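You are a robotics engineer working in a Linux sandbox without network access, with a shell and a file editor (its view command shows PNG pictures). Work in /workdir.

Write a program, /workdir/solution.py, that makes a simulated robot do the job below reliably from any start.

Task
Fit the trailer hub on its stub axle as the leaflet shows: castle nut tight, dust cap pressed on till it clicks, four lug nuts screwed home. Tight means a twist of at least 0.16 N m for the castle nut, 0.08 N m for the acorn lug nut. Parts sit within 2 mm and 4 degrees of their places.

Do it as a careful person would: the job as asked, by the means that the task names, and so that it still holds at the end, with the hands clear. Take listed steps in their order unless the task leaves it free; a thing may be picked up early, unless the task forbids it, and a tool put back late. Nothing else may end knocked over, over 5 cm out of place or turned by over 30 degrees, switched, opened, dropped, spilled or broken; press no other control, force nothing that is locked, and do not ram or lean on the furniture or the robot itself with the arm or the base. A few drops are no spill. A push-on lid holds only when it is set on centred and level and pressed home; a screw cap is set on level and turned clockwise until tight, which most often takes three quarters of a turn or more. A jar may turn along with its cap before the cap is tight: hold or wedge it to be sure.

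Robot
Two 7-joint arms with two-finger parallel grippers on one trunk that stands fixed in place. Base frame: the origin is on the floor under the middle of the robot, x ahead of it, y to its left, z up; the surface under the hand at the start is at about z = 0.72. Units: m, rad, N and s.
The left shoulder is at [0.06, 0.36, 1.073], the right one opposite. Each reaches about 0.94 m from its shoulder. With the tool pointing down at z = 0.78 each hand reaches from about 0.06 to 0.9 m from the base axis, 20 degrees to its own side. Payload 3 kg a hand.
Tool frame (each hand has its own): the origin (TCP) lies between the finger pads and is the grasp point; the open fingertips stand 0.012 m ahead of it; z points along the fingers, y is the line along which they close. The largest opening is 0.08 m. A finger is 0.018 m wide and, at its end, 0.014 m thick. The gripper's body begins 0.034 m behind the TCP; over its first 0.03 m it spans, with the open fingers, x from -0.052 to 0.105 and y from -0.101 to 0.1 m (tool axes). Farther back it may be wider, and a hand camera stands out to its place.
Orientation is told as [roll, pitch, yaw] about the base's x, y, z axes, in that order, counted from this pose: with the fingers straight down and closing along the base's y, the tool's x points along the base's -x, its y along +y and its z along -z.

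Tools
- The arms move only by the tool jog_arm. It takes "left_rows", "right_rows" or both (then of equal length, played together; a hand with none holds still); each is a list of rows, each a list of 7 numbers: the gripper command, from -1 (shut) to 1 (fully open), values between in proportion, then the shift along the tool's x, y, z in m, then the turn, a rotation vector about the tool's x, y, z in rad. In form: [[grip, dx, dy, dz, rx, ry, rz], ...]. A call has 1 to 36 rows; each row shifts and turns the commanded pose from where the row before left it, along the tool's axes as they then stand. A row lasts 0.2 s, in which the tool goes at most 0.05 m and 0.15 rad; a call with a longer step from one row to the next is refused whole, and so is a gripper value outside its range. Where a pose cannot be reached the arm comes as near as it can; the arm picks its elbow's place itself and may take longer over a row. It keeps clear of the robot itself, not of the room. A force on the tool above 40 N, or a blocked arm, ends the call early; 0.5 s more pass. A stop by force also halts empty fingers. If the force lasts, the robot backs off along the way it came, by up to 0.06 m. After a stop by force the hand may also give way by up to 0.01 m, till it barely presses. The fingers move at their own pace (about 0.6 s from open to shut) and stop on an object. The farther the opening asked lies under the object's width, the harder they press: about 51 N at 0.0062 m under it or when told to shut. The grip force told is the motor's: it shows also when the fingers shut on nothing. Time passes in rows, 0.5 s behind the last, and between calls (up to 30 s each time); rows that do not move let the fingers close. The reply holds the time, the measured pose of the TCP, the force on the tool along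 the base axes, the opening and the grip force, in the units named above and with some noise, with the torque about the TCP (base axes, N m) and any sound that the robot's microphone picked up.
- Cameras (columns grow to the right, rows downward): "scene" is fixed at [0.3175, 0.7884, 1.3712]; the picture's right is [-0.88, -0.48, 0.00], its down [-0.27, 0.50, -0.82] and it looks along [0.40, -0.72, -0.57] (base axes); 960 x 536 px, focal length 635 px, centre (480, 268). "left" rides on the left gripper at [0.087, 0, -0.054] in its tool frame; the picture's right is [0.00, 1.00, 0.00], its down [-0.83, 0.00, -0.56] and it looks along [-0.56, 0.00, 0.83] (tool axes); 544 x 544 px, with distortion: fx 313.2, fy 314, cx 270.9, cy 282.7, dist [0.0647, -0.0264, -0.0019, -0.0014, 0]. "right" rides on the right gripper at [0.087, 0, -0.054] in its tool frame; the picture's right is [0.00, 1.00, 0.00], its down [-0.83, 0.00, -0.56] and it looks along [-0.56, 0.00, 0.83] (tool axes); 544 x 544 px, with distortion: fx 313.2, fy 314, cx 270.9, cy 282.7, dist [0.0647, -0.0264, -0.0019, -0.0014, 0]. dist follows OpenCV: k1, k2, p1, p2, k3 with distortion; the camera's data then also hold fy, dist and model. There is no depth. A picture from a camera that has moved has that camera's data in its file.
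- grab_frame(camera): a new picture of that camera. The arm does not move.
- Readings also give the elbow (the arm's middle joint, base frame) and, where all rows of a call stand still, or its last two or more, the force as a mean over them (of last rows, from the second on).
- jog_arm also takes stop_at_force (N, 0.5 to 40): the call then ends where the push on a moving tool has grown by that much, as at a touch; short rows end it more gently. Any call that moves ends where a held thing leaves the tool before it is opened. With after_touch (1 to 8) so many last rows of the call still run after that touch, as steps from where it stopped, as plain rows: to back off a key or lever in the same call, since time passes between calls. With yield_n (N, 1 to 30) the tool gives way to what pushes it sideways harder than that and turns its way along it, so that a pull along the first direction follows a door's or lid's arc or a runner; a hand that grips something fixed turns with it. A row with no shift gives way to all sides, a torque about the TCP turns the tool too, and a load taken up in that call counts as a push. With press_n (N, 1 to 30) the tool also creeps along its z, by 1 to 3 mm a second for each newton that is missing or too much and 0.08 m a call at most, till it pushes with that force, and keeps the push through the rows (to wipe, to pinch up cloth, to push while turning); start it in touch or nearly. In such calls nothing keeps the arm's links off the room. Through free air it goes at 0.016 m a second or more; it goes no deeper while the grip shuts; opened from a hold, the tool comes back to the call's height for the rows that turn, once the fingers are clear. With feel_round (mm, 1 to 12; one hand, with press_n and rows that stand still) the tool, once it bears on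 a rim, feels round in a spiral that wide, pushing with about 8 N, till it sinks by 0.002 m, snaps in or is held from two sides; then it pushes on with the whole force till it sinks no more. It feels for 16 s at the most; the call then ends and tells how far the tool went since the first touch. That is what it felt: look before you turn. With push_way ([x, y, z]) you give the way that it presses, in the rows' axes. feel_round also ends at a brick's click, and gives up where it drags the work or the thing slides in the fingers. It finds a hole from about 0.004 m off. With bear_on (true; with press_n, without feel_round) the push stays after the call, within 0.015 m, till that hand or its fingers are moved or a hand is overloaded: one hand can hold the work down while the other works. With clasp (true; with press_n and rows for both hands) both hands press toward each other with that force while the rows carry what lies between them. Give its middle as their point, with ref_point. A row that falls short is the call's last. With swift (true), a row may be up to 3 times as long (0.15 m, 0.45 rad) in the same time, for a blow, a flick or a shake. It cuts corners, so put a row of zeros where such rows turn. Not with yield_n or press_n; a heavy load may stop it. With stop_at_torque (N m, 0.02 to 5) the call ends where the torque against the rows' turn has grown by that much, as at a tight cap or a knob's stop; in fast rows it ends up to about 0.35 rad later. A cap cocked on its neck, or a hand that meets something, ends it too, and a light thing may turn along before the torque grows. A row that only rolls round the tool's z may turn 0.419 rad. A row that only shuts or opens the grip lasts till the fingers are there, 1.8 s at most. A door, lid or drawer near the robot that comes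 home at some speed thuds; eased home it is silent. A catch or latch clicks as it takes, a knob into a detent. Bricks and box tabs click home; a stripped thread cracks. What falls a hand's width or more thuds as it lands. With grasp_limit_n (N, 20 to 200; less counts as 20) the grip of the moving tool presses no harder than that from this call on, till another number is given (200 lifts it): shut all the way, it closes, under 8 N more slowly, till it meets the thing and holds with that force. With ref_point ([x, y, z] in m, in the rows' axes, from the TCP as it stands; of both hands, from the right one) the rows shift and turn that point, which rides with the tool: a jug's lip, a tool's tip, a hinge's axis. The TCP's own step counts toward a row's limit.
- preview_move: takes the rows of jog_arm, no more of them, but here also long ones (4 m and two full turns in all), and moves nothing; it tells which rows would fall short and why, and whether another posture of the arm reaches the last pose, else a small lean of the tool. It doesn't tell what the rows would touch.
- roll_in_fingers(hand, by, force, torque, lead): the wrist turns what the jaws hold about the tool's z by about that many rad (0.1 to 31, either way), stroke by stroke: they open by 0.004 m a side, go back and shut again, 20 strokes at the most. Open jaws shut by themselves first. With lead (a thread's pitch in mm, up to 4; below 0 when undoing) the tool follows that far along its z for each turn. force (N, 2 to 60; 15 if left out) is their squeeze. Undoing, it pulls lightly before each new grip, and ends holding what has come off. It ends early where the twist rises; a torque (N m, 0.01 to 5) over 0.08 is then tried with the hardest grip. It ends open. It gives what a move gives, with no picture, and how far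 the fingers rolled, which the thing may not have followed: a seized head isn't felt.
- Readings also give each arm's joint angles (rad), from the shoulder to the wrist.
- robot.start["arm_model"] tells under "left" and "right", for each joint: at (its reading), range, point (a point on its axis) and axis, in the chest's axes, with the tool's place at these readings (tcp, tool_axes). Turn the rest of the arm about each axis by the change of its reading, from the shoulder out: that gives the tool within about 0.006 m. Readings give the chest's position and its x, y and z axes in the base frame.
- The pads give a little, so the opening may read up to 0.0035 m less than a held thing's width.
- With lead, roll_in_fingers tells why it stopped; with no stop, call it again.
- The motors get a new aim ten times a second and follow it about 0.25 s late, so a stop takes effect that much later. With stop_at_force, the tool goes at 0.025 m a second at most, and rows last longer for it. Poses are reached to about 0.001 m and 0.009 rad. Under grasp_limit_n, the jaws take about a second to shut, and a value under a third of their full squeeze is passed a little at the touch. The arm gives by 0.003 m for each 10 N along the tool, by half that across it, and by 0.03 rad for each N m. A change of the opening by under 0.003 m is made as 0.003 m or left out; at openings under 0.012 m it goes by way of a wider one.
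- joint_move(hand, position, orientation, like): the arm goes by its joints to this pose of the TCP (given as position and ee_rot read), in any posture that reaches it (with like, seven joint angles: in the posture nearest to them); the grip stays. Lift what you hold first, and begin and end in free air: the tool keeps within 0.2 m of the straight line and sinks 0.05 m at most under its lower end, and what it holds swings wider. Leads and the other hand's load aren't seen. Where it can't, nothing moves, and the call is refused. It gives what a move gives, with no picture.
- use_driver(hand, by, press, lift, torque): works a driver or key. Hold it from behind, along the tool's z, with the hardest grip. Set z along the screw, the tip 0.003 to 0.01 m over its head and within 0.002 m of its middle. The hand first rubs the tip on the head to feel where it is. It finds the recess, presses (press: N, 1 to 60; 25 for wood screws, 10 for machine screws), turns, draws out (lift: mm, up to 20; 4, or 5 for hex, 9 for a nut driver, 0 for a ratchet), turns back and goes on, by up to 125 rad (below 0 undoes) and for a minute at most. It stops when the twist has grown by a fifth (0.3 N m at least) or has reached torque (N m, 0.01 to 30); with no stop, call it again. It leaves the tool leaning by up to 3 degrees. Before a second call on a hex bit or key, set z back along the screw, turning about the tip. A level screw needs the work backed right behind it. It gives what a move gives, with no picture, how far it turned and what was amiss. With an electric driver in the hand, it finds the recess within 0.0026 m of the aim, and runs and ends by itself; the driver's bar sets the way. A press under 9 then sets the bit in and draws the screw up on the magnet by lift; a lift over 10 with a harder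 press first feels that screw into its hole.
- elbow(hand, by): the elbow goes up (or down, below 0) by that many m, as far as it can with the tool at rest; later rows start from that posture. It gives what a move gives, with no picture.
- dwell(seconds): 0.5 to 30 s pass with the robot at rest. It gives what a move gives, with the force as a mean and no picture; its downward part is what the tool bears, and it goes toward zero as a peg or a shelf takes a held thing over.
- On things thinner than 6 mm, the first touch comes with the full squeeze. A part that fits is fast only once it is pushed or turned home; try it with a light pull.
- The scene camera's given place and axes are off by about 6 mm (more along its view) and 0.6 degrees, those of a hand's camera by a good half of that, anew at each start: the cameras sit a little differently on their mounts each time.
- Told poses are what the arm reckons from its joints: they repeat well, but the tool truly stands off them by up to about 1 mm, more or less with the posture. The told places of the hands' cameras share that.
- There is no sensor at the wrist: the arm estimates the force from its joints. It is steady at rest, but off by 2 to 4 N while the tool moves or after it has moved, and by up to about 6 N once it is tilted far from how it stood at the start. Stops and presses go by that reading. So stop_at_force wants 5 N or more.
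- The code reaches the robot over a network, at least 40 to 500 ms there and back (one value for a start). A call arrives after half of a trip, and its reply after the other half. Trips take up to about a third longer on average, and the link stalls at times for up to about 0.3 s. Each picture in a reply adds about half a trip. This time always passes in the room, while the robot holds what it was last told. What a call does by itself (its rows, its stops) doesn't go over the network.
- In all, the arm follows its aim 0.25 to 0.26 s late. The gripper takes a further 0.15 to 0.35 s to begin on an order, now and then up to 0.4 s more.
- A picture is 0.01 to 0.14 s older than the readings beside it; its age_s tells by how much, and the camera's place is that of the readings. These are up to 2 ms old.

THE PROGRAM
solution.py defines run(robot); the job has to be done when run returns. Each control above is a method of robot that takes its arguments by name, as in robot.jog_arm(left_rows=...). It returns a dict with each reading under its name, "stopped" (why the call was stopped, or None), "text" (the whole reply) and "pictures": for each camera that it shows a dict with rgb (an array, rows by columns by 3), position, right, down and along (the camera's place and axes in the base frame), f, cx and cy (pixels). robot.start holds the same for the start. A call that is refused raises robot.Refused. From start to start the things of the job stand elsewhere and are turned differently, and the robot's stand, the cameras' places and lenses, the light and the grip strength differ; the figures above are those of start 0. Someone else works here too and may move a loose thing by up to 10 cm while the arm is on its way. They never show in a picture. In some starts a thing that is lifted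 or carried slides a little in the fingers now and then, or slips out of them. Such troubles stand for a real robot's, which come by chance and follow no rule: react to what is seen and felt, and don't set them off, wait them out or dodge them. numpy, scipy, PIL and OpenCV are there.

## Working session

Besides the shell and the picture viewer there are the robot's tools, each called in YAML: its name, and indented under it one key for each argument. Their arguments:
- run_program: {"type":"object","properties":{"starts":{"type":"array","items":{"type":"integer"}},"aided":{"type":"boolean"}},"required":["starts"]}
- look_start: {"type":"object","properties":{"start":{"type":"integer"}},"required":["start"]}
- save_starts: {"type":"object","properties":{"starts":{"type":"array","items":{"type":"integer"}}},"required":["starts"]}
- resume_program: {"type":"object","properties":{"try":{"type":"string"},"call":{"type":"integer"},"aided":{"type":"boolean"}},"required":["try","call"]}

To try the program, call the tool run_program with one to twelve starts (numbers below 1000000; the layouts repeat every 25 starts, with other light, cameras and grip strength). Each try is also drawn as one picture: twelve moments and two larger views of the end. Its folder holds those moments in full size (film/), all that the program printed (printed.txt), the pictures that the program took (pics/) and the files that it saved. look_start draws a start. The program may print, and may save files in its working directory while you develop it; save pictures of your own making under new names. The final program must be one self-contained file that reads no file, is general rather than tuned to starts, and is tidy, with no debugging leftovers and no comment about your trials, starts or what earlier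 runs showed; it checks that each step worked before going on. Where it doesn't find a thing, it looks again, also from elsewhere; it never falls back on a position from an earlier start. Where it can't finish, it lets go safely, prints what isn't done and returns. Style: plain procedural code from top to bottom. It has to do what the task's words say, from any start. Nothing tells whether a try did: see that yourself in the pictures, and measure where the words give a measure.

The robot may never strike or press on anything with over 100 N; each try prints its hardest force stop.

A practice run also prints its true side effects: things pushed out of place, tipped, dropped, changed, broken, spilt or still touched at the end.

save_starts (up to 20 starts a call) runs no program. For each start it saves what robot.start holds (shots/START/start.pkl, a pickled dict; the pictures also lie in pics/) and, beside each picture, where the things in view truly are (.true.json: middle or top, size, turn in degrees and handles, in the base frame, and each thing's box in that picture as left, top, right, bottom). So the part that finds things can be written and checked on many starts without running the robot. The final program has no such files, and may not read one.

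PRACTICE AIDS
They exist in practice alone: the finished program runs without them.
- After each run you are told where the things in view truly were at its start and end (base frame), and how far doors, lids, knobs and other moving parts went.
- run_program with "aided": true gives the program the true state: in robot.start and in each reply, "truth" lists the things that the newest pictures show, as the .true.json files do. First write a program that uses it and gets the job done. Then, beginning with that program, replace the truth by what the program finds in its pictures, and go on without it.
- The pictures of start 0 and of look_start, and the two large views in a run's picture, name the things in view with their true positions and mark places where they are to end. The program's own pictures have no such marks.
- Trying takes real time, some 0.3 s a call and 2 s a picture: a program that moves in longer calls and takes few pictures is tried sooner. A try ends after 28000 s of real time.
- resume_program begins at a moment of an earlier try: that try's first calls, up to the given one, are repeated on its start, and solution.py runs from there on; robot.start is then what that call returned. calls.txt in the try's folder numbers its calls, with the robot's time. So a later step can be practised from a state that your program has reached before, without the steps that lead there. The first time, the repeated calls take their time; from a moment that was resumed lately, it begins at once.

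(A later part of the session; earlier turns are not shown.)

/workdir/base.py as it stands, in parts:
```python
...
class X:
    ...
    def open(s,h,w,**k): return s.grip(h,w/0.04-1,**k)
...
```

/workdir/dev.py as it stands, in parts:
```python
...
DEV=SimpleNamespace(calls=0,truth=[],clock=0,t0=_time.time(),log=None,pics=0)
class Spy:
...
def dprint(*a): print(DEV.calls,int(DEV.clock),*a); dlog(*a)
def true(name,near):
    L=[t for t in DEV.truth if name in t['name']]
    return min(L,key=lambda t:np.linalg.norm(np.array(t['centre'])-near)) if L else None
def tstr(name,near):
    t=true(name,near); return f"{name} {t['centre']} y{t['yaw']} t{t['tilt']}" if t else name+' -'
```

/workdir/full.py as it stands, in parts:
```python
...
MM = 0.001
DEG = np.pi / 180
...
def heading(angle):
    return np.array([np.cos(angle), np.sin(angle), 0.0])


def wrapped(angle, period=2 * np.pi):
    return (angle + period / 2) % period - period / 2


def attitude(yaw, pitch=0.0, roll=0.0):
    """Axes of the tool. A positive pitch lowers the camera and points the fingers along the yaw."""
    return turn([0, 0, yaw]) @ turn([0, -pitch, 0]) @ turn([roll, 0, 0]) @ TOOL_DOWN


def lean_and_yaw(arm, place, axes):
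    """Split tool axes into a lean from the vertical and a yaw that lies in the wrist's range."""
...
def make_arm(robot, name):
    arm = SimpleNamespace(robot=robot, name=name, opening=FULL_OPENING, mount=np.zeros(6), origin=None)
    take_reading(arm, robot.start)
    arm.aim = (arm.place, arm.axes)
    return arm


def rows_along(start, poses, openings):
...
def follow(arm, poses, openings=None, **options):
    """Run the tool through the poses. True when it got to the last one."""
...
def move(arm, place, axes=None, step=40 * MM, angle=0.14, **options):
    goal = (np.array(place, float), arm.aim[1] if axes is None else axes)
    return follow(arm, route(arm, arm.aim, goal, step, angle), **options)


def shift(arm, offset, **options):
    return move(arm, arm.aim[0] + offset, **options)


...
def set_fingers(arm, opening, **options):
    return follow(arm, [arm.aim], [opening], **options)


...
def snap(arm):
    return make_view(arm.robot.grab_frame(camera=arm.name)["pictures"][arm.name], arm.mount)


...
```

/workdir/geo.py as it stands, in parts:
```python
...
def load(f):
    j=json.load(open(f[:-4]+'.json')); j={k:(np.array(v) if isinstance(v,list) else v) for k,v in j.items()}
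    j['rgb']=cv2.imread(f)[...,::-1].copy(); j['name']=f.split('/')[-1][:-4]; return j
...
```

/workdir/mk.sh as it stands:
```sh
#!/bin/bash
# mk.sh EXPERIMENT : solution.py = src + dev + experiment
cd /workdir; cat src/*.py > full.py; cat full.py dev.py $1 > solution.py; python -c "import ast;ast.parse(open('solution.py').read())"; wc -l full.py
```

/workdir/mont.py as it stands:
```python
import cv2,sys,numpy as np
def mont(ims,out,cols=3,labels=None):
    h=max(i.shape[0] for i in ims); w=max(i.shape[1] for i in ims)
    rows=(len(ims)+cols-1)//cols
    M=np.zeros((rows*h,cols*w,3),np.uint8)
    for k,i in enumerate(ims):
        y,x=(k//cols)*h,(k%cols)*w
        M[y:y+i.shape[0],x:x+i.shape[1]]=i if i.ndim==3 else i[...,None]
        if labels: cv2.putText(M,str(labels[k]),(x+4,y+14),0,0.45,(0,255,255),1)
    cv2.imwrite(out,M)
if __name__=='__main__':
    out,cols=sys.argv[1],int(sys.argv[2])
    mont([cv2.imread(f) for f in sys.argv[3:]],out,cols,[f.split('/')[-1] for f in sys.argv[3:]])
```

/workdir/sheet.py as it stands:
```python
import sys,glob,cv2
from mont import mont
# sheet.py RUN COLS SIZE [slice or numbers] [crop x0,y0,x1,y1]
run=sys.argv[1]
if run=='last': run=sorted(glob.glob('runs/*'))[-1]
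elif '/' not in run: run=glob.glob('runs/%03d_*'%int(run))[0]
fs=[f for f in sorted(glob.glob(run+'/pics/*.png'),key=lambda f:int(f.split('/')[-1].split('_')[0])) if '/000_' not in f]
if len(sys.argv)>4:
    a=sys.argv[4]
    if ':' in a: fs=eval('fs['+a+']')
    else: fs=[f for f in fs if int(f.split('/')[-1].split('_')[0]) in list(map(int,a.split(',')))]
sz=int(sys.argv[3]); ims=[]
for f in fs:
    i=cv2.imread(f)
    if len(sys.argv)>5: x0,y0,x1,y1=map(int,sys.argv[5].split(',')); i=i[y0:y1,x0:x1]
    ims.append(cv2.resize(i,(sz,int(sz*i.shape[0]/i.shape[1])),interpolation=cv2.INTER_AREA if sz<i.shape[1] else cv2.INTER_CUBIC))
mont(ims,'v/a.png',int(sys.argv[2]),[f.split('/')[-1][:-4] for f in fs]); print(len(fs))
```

```bash
cd /workdir; for s in 0 25 50; do echo == $s; head -19 runs/012_start$s/printed.txt | cut -c1-150; done; sed -n '/ left seal/,/above bearing/p' runs/012_start0/log.txt | cut -c1-330; python sheet.py runs/012_start25 6 320 '8:32'
```

```text
== 0
15 22 cal [ 0.0027 -0.      0.0007 -0.002   0.0001  0.0003] [ 0.0004 -0.0001 -0.0002] 0.12804551324009594
24 40 grip 0.0492 [-0.0006  0.0001 -0.0004]
34 52 above seal [0.766, 0.17, 0.869] y-90.0 t3 [ 0.0001 -0.0003  0.1431] 0.0459
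36 56 down seal [0.766, 0.17, 0.821] y-90.0 t3 [0.0004 0.0002 0.0949] None [-1.6 -1.2  0.3]
40 61 left seal [0.765, 0.17, 0.765] y-90.0 t0
50 77 grip 0.0442 [-0.0004 -0.0001  0.0001]
60 90 above bearing [0.66, 0.005, 0.747] y-90.0 t180 [-0.0002 -0.0004  0.1423] 0.0
62 93 down bearing [0.66, 0.005, 0.747] y-90.0 t180 [ 0.0004 -0.0007  0.1385] stopped in row 3 (left hand): the force on the tool changed by as much a
66 99 left bearing [0.66, 0.005, 0.747] y-90.0 t180
78 120 grip 0.0578 [ 0.0001  0.0003 -0.0004]
88 132 above alloy [0.765, 0.169, 0.903] y90.0 t0 [-0.0001 -0.0011  0.1976] 0.0578
90 138 down alloy [0.765, 0.169, 0.801] y90.0 t0 [-0.0001 -0.0011  0.0954] None [-1.1 -2.2 -7.2]
94 144 left alloy [0.765, 0.17, 0.797] y90.0 t1
104 160 grip 0.0442 [-0.0008 -0.0002  0.    ]
114 172 above bearing [0.765, 0.17, 0.875] y-90.0 t180 [-0.0006 -0.0007  0.1523] 0.0442
116 176 down bearing [0.765, 0.17, 0.846] y-90.0 t180 [-0.0002 -0.0008  0.1235] stopped in row 8 (left hand): the force on the tool changed by as much
120 181 left bearing [0.765, 0.17, 0.831] y-89.0 t180
130 199 grip 0.0373 [-0.0001 -0.0001 -0.0006]
140 212 above washer [0.765, 0.17, 0.877] y-90.0 t0 [-0.     -0.0002  0.1525] 0.0373
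== 25
15 21 cal [-0.0022  0.0001  0.0013  0.0022  0.005   0.0069] [0.0004 0.0001 0.0002] 0.13066741294528583
24 37 grip 0.0494 [ 0.0001 -0.0005  0.0006]
31 45 above seal [0.765, 0.17, 0.869] y-90.0 t4 [0.0002 0.0001 0.1429] 0.046
33 48 down seal [0.765, 0.17, 0.82] y-90.0 t4 [-0.0002 -0.      0.0952] None [-0.5 -0.8 -1.7]
37 53 left seal [0.765, 0.17, 0.765] y-90.0 t0
47 67 grip 0.0441 [0.0008 0.0004 0.0007]
54 76 above bearing [0.765, 0.17, 0.874] y-90.0 t0 [-0.     -0.0001  0.1429] 0.0441
56 79 down bearing [0.765, 0.17, 0.825] y-90.0 t0 [0.0002 0.0006 0.0937] None [-2.1 -1.4 -2.3]
60 84 left bearing [0.765, 0.17, 0.776] y-90.0 t0
72 101 grip 0.0578 [ 0.0005  0.0001 -0.    ]
82 112 above alloy [0.765, 0.169, 0.903] y90.0 t0 [ 0.0002 -0.0005  0.1984] 0.0578
84 117 down alloy [0.765, 0.17, 0.801] y90.0 t0 [ 0.0004 -0.0001  0.0956] None [-0.5 -1.2 -2. ]
88 123 left alloy [0.765, 0.17, 0.801] y90.0 t0
96 135 grip 0.0441 [-0.0001  0.0002  0.0001]
106 146 above bearing [0.765, 0.17, 0.876] y-90.0 t180 [ 0.0002 -0.      0.1535] 0.0441
108 149 down bearing [0.766, 0.17, 0.841] y-90.0 t179 [ 0.0006 -0.0002  0.1188] stopped in row 9 (left hand): the force on the tool changed by as much
112 154 left bearing [0.764, 0.17, 0.776] y-90.0 t0
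122 169 grip 0.0372 [-0.     -0.0004 -0.0002]
132 180 above washer [0.765, 0.169, 0.877] y-90.0 t0 [ 0.0002 -0.0008  0.1527] 0.0372
== 50
15 15 cal [0.0002 0.0019 0.0029 0.0024 0.0029 0.0018] [ 0.001   0.0003 -0.0007] 0.16468765147700992
21 26 grip 0.0493 [-0.0001  0.      0.0001]
31 34 above seal [0.764, 0.17, 0.869] y-90.0 t2 [-0.0007  0.      0.1424] 0.0459
33 37 down seal [0.765, 0.17, 0.822] y-90.0 t2 [-0.0001  0.0002  0.0954] None [2.  0.4 1.9]
37 41 left seal [0.765, 0.171, 0.765] y-91.0 t0
47 52 grip 0.044 [ 0.0002 -0.0001  0.0003]
57 61 above bearing [0.766, 0.17, 0.875] y-90.0 t0 [0.0006 0.0003 0.1432] 0.044
59 64 down bearing [0.764, 0.17, 0.828] y-90.0 t0 [-0.0007  0.0005  0.0963] None [ 3.3 -0.5 -0.1]
63 68 left bearing [0.765, 0.171, 0.776] y-90.0 t0
74 80 grip 0.058 [-0.      0.0004  0.0001]
84 89 above alloy [0.765, 0.17, 0.903] y90.0 t0 [-0.0001 -0.0004  0.1984] 0.058
86 94 down alloy [0.763, 0.17, 0.803] y90.0 t1 [-0.002  -0.0001  0.0978] None [ 2.1  0.8 -5.7]
90 98 left alloy [0.764, 0.17, 0.801] y90.0 t0
100 111 grip 0.0442 [-0.0004  0.0003  0.    ]
110 120 above bearing [0.765, 0.17, 0.875] y-90.0 t180 [ 0.0001 -0.0001  0.1528] 0.0442
112 122 down bearing [0.764, 0.17, 0.843] y-90.0 t180 [-0.0011 -0.0001  0.1204] stopped in row 9 (left hand): the force on the tool changed by as much
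116 126 left bearing [0.764, 0.171, 0.776] y-90.0 t0
126 138 grip 0.0372 [0.0001 0.     0.0009]
136 147 above washer [0.765, 0.17, 0.873] y-90.0 t2 [-0.001   0.0003  0.1535] 0.0371
# left seal [0.765, 0.17, 0.765] y-90.0 t0
41 64.3 jog_arm l n=4  p[0.6955, 0.1705, 0.9298] r[-0.002, -0.003, -0.005] F[-0.6, -0.8, -1.5] T[0.15, -0.11, -0.01] w0.0604 g0.1 q[0.021, 0.515, 0.305, 1.747, -0.188, 0.902, 0.401]  
42 66.6 jog_arm l n=7  p[0.661, 0.4152, 0.9193] r[-0.005, -0.005, -0.005] F[-1.7, -1.1, -0.6] T[0.05, -0.34, 0.17] w0.0604 g0.1 q[-0.333, 0.361, 0.251, 2.012, -0.117, 0.777, -0.019]  
43 67.8 jog_arm l n=1  p[0.6609, 0.4157, 0.9193] r[-0.002, -0.005, -0.003] F[-1.8, -0.6, -0.6] T[0.08, -0.36, 0.14] w0.0604 g0.0 q[-0.332, 0.361, 0.25, 2.012, -0.12, 0.778, -0.017]  
44 69.6 jog_arm l n=4  p[0.661, 0.4153, 0.7668] r[-0.002, 0.0, -0.002] F[-1.3, -1.8, 0.5] T[0.44, -0.19, 0.06] w0.0604 g0.0 q[-0.267, 0.674, 0.168, 1.974, -0.208, 0.51, 0.044]  
45 71.2 jog_arm l n=3  p[0.6608, 0.4152, 0.7465] r[-0.002, 0.0, -0.002] F[-0.6, -1.6, 0.9] T[0.21, -0.01, 0.07] w0.0604 g0.0 q[-0.258, 0.719, 0.155, 1.958, -0.216, 0.48, 0.049]  
46 72.3 jog_arm l n=1  p[0.6607, 0.4152, 0.7465] r[-0.004, 0.0, -0.002] F[-0.6, -1.6, 0.6] T[0.21, -0.01, 0.08] w0.0604 g0.1 q[-0.258, 0.719, 0.155, 1.96, -0.216, 0.478, 0.049]  
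47 73.5 jog_arm l n=1  p[0.6598, 0.415, 0.7465] r[-0.002, 0.0, -0.002] F[-0.3, -1.2, 0.3] T[0.16, 0.01, 0.08] w0.0604 g0.1 q[-0.257, 0.717, 0.154, 1.963, -0.216, 0.476, 0.051]  
48 74.7 jog_arm l n=1  p[0.6611, 0.4145, 0.7465] r[-0.004, 0.0, -0.002] F[-0.3, -1.2, 0.3] T[0.25, -0.19, 0.07] w0.0604 g0.1 q[-0.257, 0.719, 0.155, 1.958, -0.216, 0.48, 0.051]  
49 75.8 jog_arm l n=1  p[0.6607, 0.4148, 0.7467] r[-0.004, 0.0, -0.002] F[-0.5, -1.2, 0.1] T[0.23, -0.1, 0.05] w0.0604 g0.1 q[-0.257, 0.719, 0.155, 1.96, -0.216, 0.478, 0.051]  
50 77.6 jog_arm l n=1 {'grasp_limit_n': 45} p[0.66, 0.4148, 0.7469] r[-0.002, 0.0, -0.002] F[-1.0, -1.0, -0.2] T[0.16, -0.1, 0.06] w0.0442 g44.0 q[-0.257, 0.716, 0.154, 1.963, -0.216, 0.478, 0.051]  
# grip 0.0442 [-0.0004 -0.0001  0.0001]
51 79.6 jog_arm l n=5  p[0.6604, 0.4152, 0.7674] r[-0.004, 0.002, -0.002] F[-1.2, -0.7, -2.5] T[0.16, -0.27, -0.04] w0.0442 g44.8 q[-0.265, 0.668, 0.164, 1.979, -0.204, 0.51, 0.042]  
52 grab_frame left 
53 82.3 jog_arm l n=5  p[0.6603, 0.4155, 0.8989] r[0.002, -0.002, -0.003] F[-1.7, -1.3, 0.1] T[0.19, -0.23, 0.08] w0.0043 g0.1 q[-0.304, 0.394, 0.22, 2.018, -0.126, 0.74, -0.01] stopped in row 4 (left hand): the held thing left the tool; the commanded pose is now the measured one 
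54 84.7 jog_arm l n=7  p[0.7651, 0.1702, 0.9406] r[0.004, 0.002, -0.002] F[-1.2, -0.8, 0.2] T[0.22, -0.26, 0.1] w0.0 g28.2 q[0.079, 0.717, 0.253, 1.372, -0.192, 1.079, 0.36]  
55 86.2 jog_arm l n=2  p[0.7653, 0.1696, 0.8749] r[0.002, 0.0, -0.003] F[-1.5, -0.2, -0.5] T[0.08, -0.15, 0.06] w0.0 g28.6 q[0.087, 0.803, 0.234, 1.4, -0.206, 0.963, 0.368]  
56 87.4 jog_arm l n=1  p[0.7652, 0.1696, 0.8752] r[0.002, 0.0, -0.003] F[-1.6, -0.4, -0.3] T[0.01, -0.19, 0.1] w0.0 g27.9 q[0.087, 0.801, 0.234, 1.401, -0.206, 0.963, 0.368]  
57 88.6 jog_arm l n=1  p[0.7652, 0.1696, 0.8752] r[0.002, 0.0, -0.003] F[-1.6, -0.3, -0.3] T[0.01, -0.19, 0.1] w0.0 g28.5 q[0.087, 0.801, 0.234, 1.401, -0.206, 0.963, 0.368]  
58 89.8 jog_arm l n=1  p[0.7657, 0.1709, 0.8753] r[0.002, 0.0, -0.003] F[-1.3, -0.9, -0.4] T[0.12, -0.2, 0.08] w0.0 g28.5 q[0.086, 0.801, 0.234, 1.4, -0.206, 0.963, 0.367]  
59 90.9 jog_arm l n=1  p[0.7652, 0.1695, 0.8741] r[0.002, 0.0, -0.003] F[-1.2, -0.2, 0.1] T[0.04, -0.21, 0.05] w0.0 g28.3 q[0.089, 0.805, 0.234, 1.4, -0.206, 0.962, 0.368]  
60 grab_frame left 
# above bearing [0.66, 0.005, 0.747] y-90.0 t180 [-0.0002 -0.0004  0.1423] 0.0
24
```

View /workdir/v/a.png

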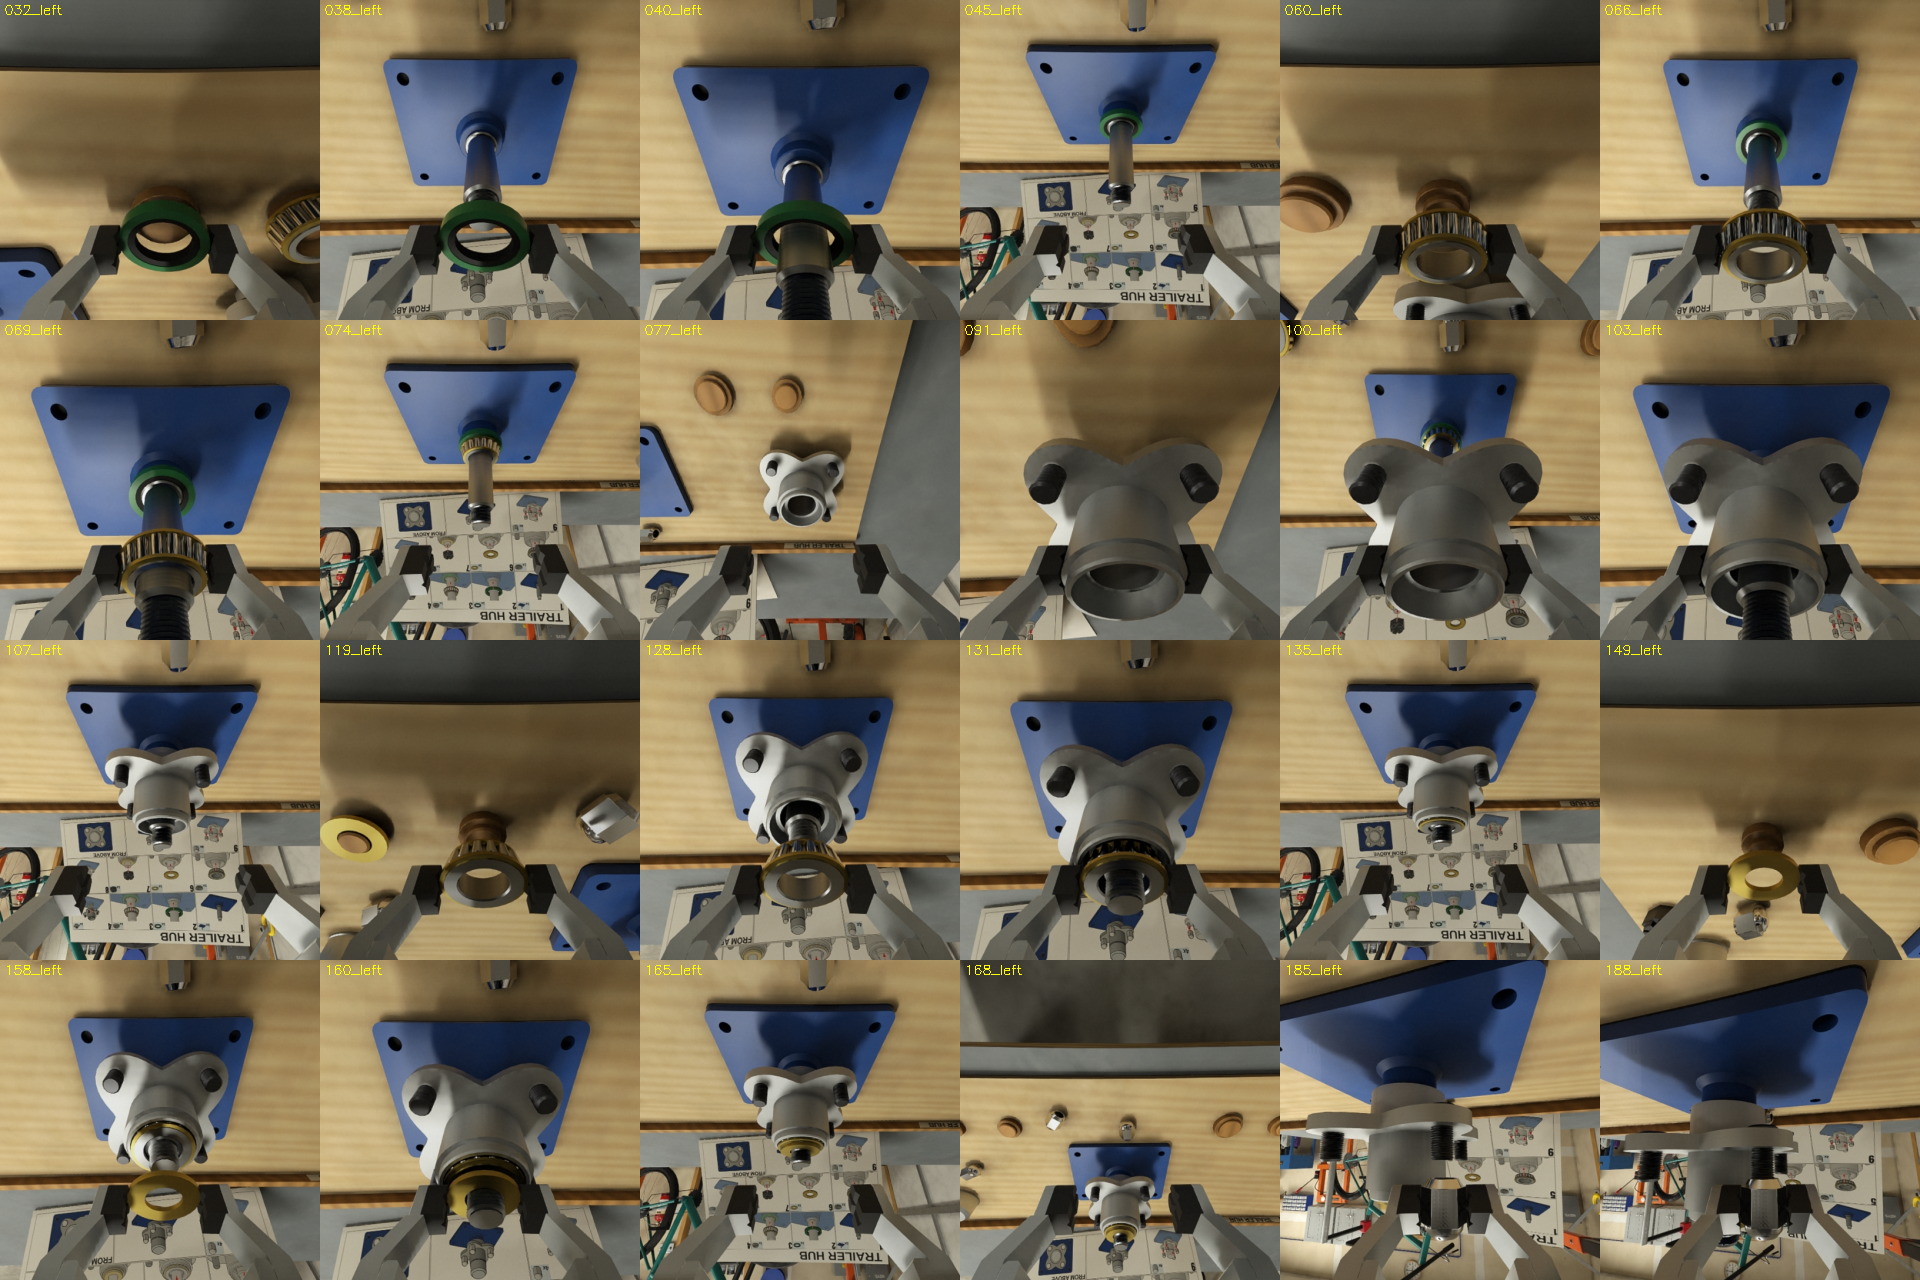

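```bash
cd /workdir; tail -3 runs/012_start50/calls.txt; tail -8 runs/012_start50/log.txt | cut -c1-300; python - <<'E'
import json,glob
for s in range(40):
    for f in glob.glob(f'/workdir/shots/{s}/pics/*.true.json'):
        for t in json.load(open(f))['things']:
            if 'leaflet' in t['name']: print(s,t['centre'],t['size'],t['yaw'],t['foot_top_z'],end=' | '); break
        else: continue
        break
E
cat > exp/e2.py <<'E'

def run(robot):
    robot=Spy(robot); a=make_arm(robot,'left'); st=_pickle.load(open('/workdir/runs/012_start50/state.pkl','rb')); o=st['o']; a.mount=st['mount']; a.opening=0.028
    h2=np.array([0,0,0.005])
    def at(z,phi,beta=30,h=h2,pos=135):
        R=attitude((phi+pos-180)*DEG,beta*DEG); return o+0.0508*heading(pos*DEG)+[0,0,z*MM]-R@h,R
    def rep(tag): snap(a); dprint(tag,tstr('lug',a.place),true('alloy',o)['yaw'],a.width,a.force,a.torque,(a.stopped or '')[:90])
    z=83
    move(a,*at(z,-30)); rep('begin')
    def strokes(n,rows,**k):
        poses=[];ops=[]
        for i in range(n):
            P=[at(z,phi) for phi in np.linspace(-30,30,rows+1)[1:]]; Q=[at(z,phi) for phi in np.linspace(30,-30,rows+1)[1:]]
            poses+=P+[P[-1]]+Q+[Q[-1]]; ops+=[0.028]*rows+[0.018]*(rows+1)+[0.028]
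        return follow(a,poses,ops,**k)
    set_fingers(a,0.028,grasp_limit_n=200)
    strokes(2,8); rep('plain 2')
    strokes(2,8,stop_at_torque=0.3); rep('torque 2'); set_fingers(a,0.028); move(a,*at(z,-30))
    strokes(3,4,swift=True); rep('swift 3'); z=82
    for k in range(8):
        ok=strokes(2,8,stop_at_torque=0.3); rep('on')
        if not ok: break
    phi=wrapped(lean_and_yaw(a,a.place,a.axes)[1]+45*DEG)/DEG; dprint('phi',phi)
    for k in range(4):
        follow(a,[a.aim]*3); dprint('rest',a.torque,a.width)
        phi-=2; follow(a,[at(z,phi)]); rep('more')
    set_fingers(a,0.03); rep('open')
    move(a,at(z+25,phi)[0]+0.02*heading(135*DEG))
    zz=79
    move(a,at(zz+25,-30,pos=225)[0]+[-0.02,0,0],at(zz,-30,pos=225)[1]); move(a,*at(zz+20,-30,pos=225)); move(a,*at(zz,-30,pos=225),step=0.005,stop_at_force=7); rep('at stud')
    set_fingers(a,0.016); rep('straddle')
    follow(a,[at(zz,-30+60*s,pos=225-90*s) for s in np.linspace(0,1,16)[1:]]); rep('spun')
    move(a,*at(zz,0)); set_fingers(a,0,grasp_limit_n=20); rep('centred'); set_fingers(a,0.03); shift(a,[0,0,0.035]); rep('left')
    dprint('SPUN')
    move(a,*at(zz+35,-30,pos=225-180+45)); dprint(robot.preview_move(left_rows=rows_along(a.aim,[(np.array([1.0,0.2,0.8]),attitude(0))],[0.03])))
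    dprint('real',_time.time()-DEV.t0)
E
./mk.sh exp/e2.py
```

```text
234 286.7 s jog_arm
235 288.2 s jog_arm
236 288.3 s grab_frame
# stroke 12 0.0207 lug [0.727, 0.205, 0.814] y-76.0 t0 [ 3.5  0.8 -1.1] 92.0 None
232 283.4 jog_arm l n=9  p[0.7244, 0.2111, 0.8195] r[0.005, -0.522, -0.265] F[2.2, 0.0, -0.3] T[-0.56, 0.04, 0.1] w0.0279 g0.8 q[-0.227, 0.752, 0.353, 1.876, -1.248, 0.105, 0.93]  
233 284.6 jog_arm l n=1 {'grasp_limit_n': 25} p[0.7244, 0.2094, 0.819] r[0.005, -0.522, -0.267] F[0.9, 0.3, 0.8] T[-0.42, -0.02, -0.01] w0.0207 g23.8 q[-0.225, 0.754, 0.353, 1.874, -1.25, 0.105, 0.932]  
234 286.7 jog_arm l n=8 {'stop_at_torque': 0.3} p[0.7262, 0.2115, 0.8194] r[0.0, -0.515, -1.316] F[0.3, 0.4, -0.2] T[-0.05, 0.0, -0.02] w0.0206 g23.0 q[-0.817, 1.248, 1.094, 1.761, -0.888, 0.648, -0.803]  
235 288.2 jog_arm l n=1  p[0.7262, 0.2115, 0.8194] r[0.0, -0.517, -1.313] F[0.3, 0.7, 0.3] T[-0.14, 0.1, 0.01] w0.0275 g0.0 q[-0.817, 1.246, 1.093, 1.763, -0.888, 0.644, -0.799]  
236 grab_frame left 
# stroke 13 0.0207 lug [0.727, 0.205, 0.814] y-136.0 t0 [ 0.3  0.4 -0.2] 92.0 None
# real 503.88601088523865
210 full.py
```

resume_program:
  try: "012_start50"
  call: 235
  aided: true

```text
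start 50: the program ran to its end; ended at 432 s after 58 calls; force stops 0; side effects: none; picture: runs/013_start50/film.png
truly, at the start (base frame, m): grease seal middle [0.66, 0.335, 0.743], turned -90.0 degrees; taper bearing middle [0.66, 0.415, 0.747], turned -90.0 degrees; taper bearing middle [0.66, 0.005, 0.747], turned -90.0 degrees; alloy trailer hub middle [0.767, 0.431, 0.77], turned 88.0 degrees; spindle washer middle [0.66, -0.075, 0.741], turned -90.0 degrees; castle nut middle [0.754, -0.161, 0.739], turned -112.0 degrees; dust cap middle [0.833, -0.142, 0.75], turned 135.0 degrees; acorn lug nut middle [0.874, 0.171, 0.742], turned 5.0 degrees; acorn lug nut middle [0.746, -0.083, 0.742], turned -153.0 degrees; acorn lug nut middle [0.661, 0.181, 0.742], turned -85.0 degrees; acorn lug nut middle [0.643, 0.076, 0.742], turned 53.0 degrees; stub axle middle [0.765, 0.17, 0.795], turned -90.0 degrees; trailer hub board middle [0.755, 0.17, 0.734], turned -90.0 degrees
truly, at the end (base frame, m): taper bearing middle [0.765, 0.17, 0.835], turned -180.0 degrees; alloy trailer hub middle [0.765, 0.171, 0.801], turned 0.0 degrees; spindle washer middle [0.764, 0.17, 0.844], turned -178.0 degrees; castle nut middle [0.754, -0.161, 0.739], turned -112.0 degrees; dust cap middle [0.833, -0.142, 0.75], turned 135.0 degrees; acorn lug nut middle [0.874, 0.171, 0.742], turned 5.0 degrees; acorn lug nut middle [0.746, -0.083, 0.742], turned -153.0 degrees; acorn lug nut middle [0.801, 0.207, 0.809], turned -14.0 degrees; acorn lug nut middle [0.643, 0.076, 0.742], turned 53.0 degrees; stub axle middle [0.765, 0.17, 0.795], turned -90.0 degrees; trailer hub board middle [0.755, 0.17, 0.734], turned -90.0 degrees; trailer hub leaflet middle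 [1.079, 0.149, 0.853], turned -81.0 degrees
0.809] y-14.0 t1 0.0 0.0299 [0.1 0.6 0.6] [-0.16 -0.29 -0.06] 
56 429 SPUN
58 432 {'stopped': None, 'text': 'left hand would fall short: row 1 (row 1: the arm is stretched; short by 0.144 m and 1.274 rad; no clear posture reaches the last pose from here)', 'left hand would fall short': 'row 1 (row 1: the arm is stretched; short by 0.144 m and 1.274 rad; no clear posture reaches the last pose from here)', 'truth': [{'name': 'grease seal', 'centre': [0.765, 0.17, 0.765], 'size': [0.05, 0.05, 0.006], 'yaw': -91.0, 'tilt': 0, 'foot_top_z': [0.762, 0.768]}, {'name': 'taper bearing', 'centre': [0.765, 0.17, 0.776], 'size': [0.045, 0.045, 0.014], 'yaw': -171.0, 'tilt': 0, 'foot_top_z': [0.769, 0.783]}, {'name': 'taper bearing', 'centre': [0.765, 0.17, 0.835], 'size': [0.045, 0.045, 0.014], 'yaw': -180.0, 'tilt': 179, 'foot_top_z': [0.828, 0.842]}, {'name': 'alloy trailer hub', 'centre': [0.765, 0.171, 0.801], 'size': [0.101, 0.101, 0.076], 'yaw': 0.0, 'tilt': 1, 'foot_top_z': [0.762, 0.84]}, {'name': 'spindle washer', 'centre': [0.764, 0.17, 0.844], 'size': [0.038, 0.036, 0.003], 'yaw': -178.0, 'tilt': 1, 'foot_top_z': [0.842, 0.845]}, {'name': 'castle nut', 'centre': [0.754, -0.161, 0.739], 'size': [0.035, 0.03, 0.015], 'yaw': -112.0, 'tilt': 0, 'foot_top_z': [0.732, 0.747]}, {'name': 'dust cap', 'centre': [0.833, -0.142, 0.75], 'size': [0.058, 0.058, 0.035], 'yaw': 135.0, 'tilt': 0, 'foot_top_z': [0.732, 0.767]}, {'name': 'acorn lug nut', 'centre': [0.874, 0.171, 0.742], 'size': [0.024, 0.021, 0.028], 'yaw': 5.0, 'tilt': 90, 'foot_top_z': [0.732, 0.753]}, {'name': 'acorn lug nut', 'centre': [0.746, -0.083, 0.742], 'size': [0.024, 0.021, 0.028], 'yaw': -153.0, 'tilt': 90, 'foot_top_z': [0.732, 0.753]}, {'name': 'acorn lug nut', 'centre':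 [0.801, 0.207, 0.809], 'size': [0.024, 0.021, 0.028], 'yaw': -14.0, 'tilt': 1, 'foot_top_z': [0.796, 0.823]}, {'name': 'acorn lug nut', 'centre': [0.643, 0.076, 0.742], 'size': [0.024, 0.021, 0.028], 'yaw': 53.0, 'tilt': 90, 'foot_top_z': [0.732, 0.753]}, {'name': 'stub axle', 'centre': [0.765, 0.17, 0.795], 'size': [0.17, 0.14, 0.126], 'yaw': -90.0, 'tilt': 0, 'foot_top_z': [0.732, 0.858]}, {'name': 'trailer hub board', 'centre': [0.755, 0.17, 0.734], 'size': [0.73, 0.34, 0.028], 'yaw': -90.0, 'tilt': 0, 'foot_top_z': [0.72, 0.748]}, {'name': 'trailer hub leaflet', 'centre': [1.079, 0.149, 0.853], 'size': [0.42, 0.193, 0.265], 'yaw': -81.0, 'tilt': 0, 'foot_top_z': [0.72, 0.985]}], 'pictures': {}}
58 432 real 914.3012065887451
```

```bash
cd /workdir; head -n -2 runs/013_start50/printed.txt | cut -c1-220; grep -n "heard" runs/013_start50/log.txt | cut -c1-100; grep -B1 -A3 "stopped in" runs/013_start50/log.txt | cut -c1-420 | head -30; python sheet.py 13 5 380 '-10:'
```

```text
2 288 begin lug [0.727, 0.205, 0.814] y-136.0 t0 92.0 0.0275 [1.5 0.6 0.7] [-0.18  0.02 -0.17] 
5 299 plain 2 lug [0.728, 0.207, 0.814] y105.0 t0 90.0 0.0277 [ 0.4 -0.3  0.1] [-0.05  0.01 -0.04] 
7 309 torque 2 lug [0.728, 0.206, 0.813] y-15.0 t0 90.0 0.0277 [1.3 1.9 2. ] [ 0.01  0.07 -0.3 ] 
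11 319 swift 3 lug [0.728, 0.205, 0.813] y165.0 t0 91.0 0.0277 [1.2 0.1 1.9] [ 0.04 -0.05 -0.07] 
13 330 on lug [0.728, 0.207, 0.812] y45.0 t0 90.0 0.0277 [ 1.7 -0.2 -0.3] [-0.08 -0.04 -0.06] 
15 340 on lug [0.727, 0.206, 0.812] y-76.0 t0 90.0 0.0277 [ 2.   0.3 -0.4] [-0.22  0.1  -0.07] 
17 351 on lug [0.727, 0.206, 0.811] y164.0 t0 91.0 0.0277 [ 1.5  0.6 -0.9] [-0.09  0.05  0.01] 
19 361 on lug [0.727, 0.205, 0.811] y45.0 t0 91.0 0.0277 [ 0.8 -0.4 -0.1] [ 0.1  -0.15  0.02] 
21 371 on lug [0.727, 0.205, 0.81] y-76.0 t0 92.0 0.0277 [ 0.2 -0.2  1.2] [ 0.03 -0.16 -0.06] 
23 382 on lug [0.727, 0.205, 0.81] y164.0 t0 92.0 0.0275 [1.5 0.6 0.6] [-0.13 -0.14 -0.06] 
25 391 on lug [0.728, 0.206, 0.81] y74.0 t0 89.0 0.0284 [3.1 1.9 1.2] [-0.16  0.05 -0.28] 
27 402 on lug [0.728, 0.205, 0.81] y75.0 t0 90.0 0.0284 [ 1.6 -0.3  1.1] [ 0.08 -0.03 -0.16] 
27 402 phi -29.80190595250519
28 403 rest [ 0.07 -0.03 -0.16] 0.0284
30 404 more lug [0.728, 0.205, 0.81] y75.0 t0 90.0 0.0284 [ 2.3 -0.1  0.5] [-0.05  0.11 -0.13] 
31 405 rest [-0.04  0.09 -0.12] 0.0284
33 406 more lug [0.728, 0.205, 0.81] y75.0 t0 90.0 0.0284 [1.9 1.1 0.6] [-0.01  0.11 -0.13] 
34 407 rest [-0.02  0.1  -0.13] 0.0284
36 408 more lug [0.728, 0.205, 0.81] y75.0 t0 90.0 0.0284 [1.9 0.8 1.3] [-0.24  0.16 -0.16] 
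37 409 rest [-0.26  0.17 -0.17] 0.0284
39 410 more lug [0.728, 0.205, 0.81] y75.0 t0 90.0 0.0284 [1.  1.5 1.2] [-0.1   0.12 -0.15] 
41 411 open lug [0.728, 0.205, 0.81] y75.0 t0 90.0 0.0284 [0.8 1.4 1. ] [-0.1   0.12 -0.16] 
46 419 at stud lug [0.725, 0.202, 0.81] y82.0 t0 96.0 0.0286 [ 1.7 -0.7  0.9] [-0.33 -0.09  0.24] 
48 420 straddle lug [0.731, 0.209, 0.81] y72.0 t0 86.0 0.0156 [ 0.8 -0.7  1.2] [-0.3  -0.14  0.09] 
50 424 spun lug [0.801, 0.206, 0.809] y-15.0 t1 -1.0 0.0156 [ 0.5 -0.5  1.4] [-0.28 -0.22  0.16] 
53 427 centred lug [0.801, 0.207, 0.809] y-14.0 t1 0.0 0.0119 [-0.9  2.4  1.7] [-0.27 -0.11  0.27] 
56 429 left lug [0.801, 0.207, 0.809] y-14.0 t1 0.0 0.0299 [0.1 0.6 0.6] [-0.16 -0.29 -0.06] 
56 429 SPUN
10
```

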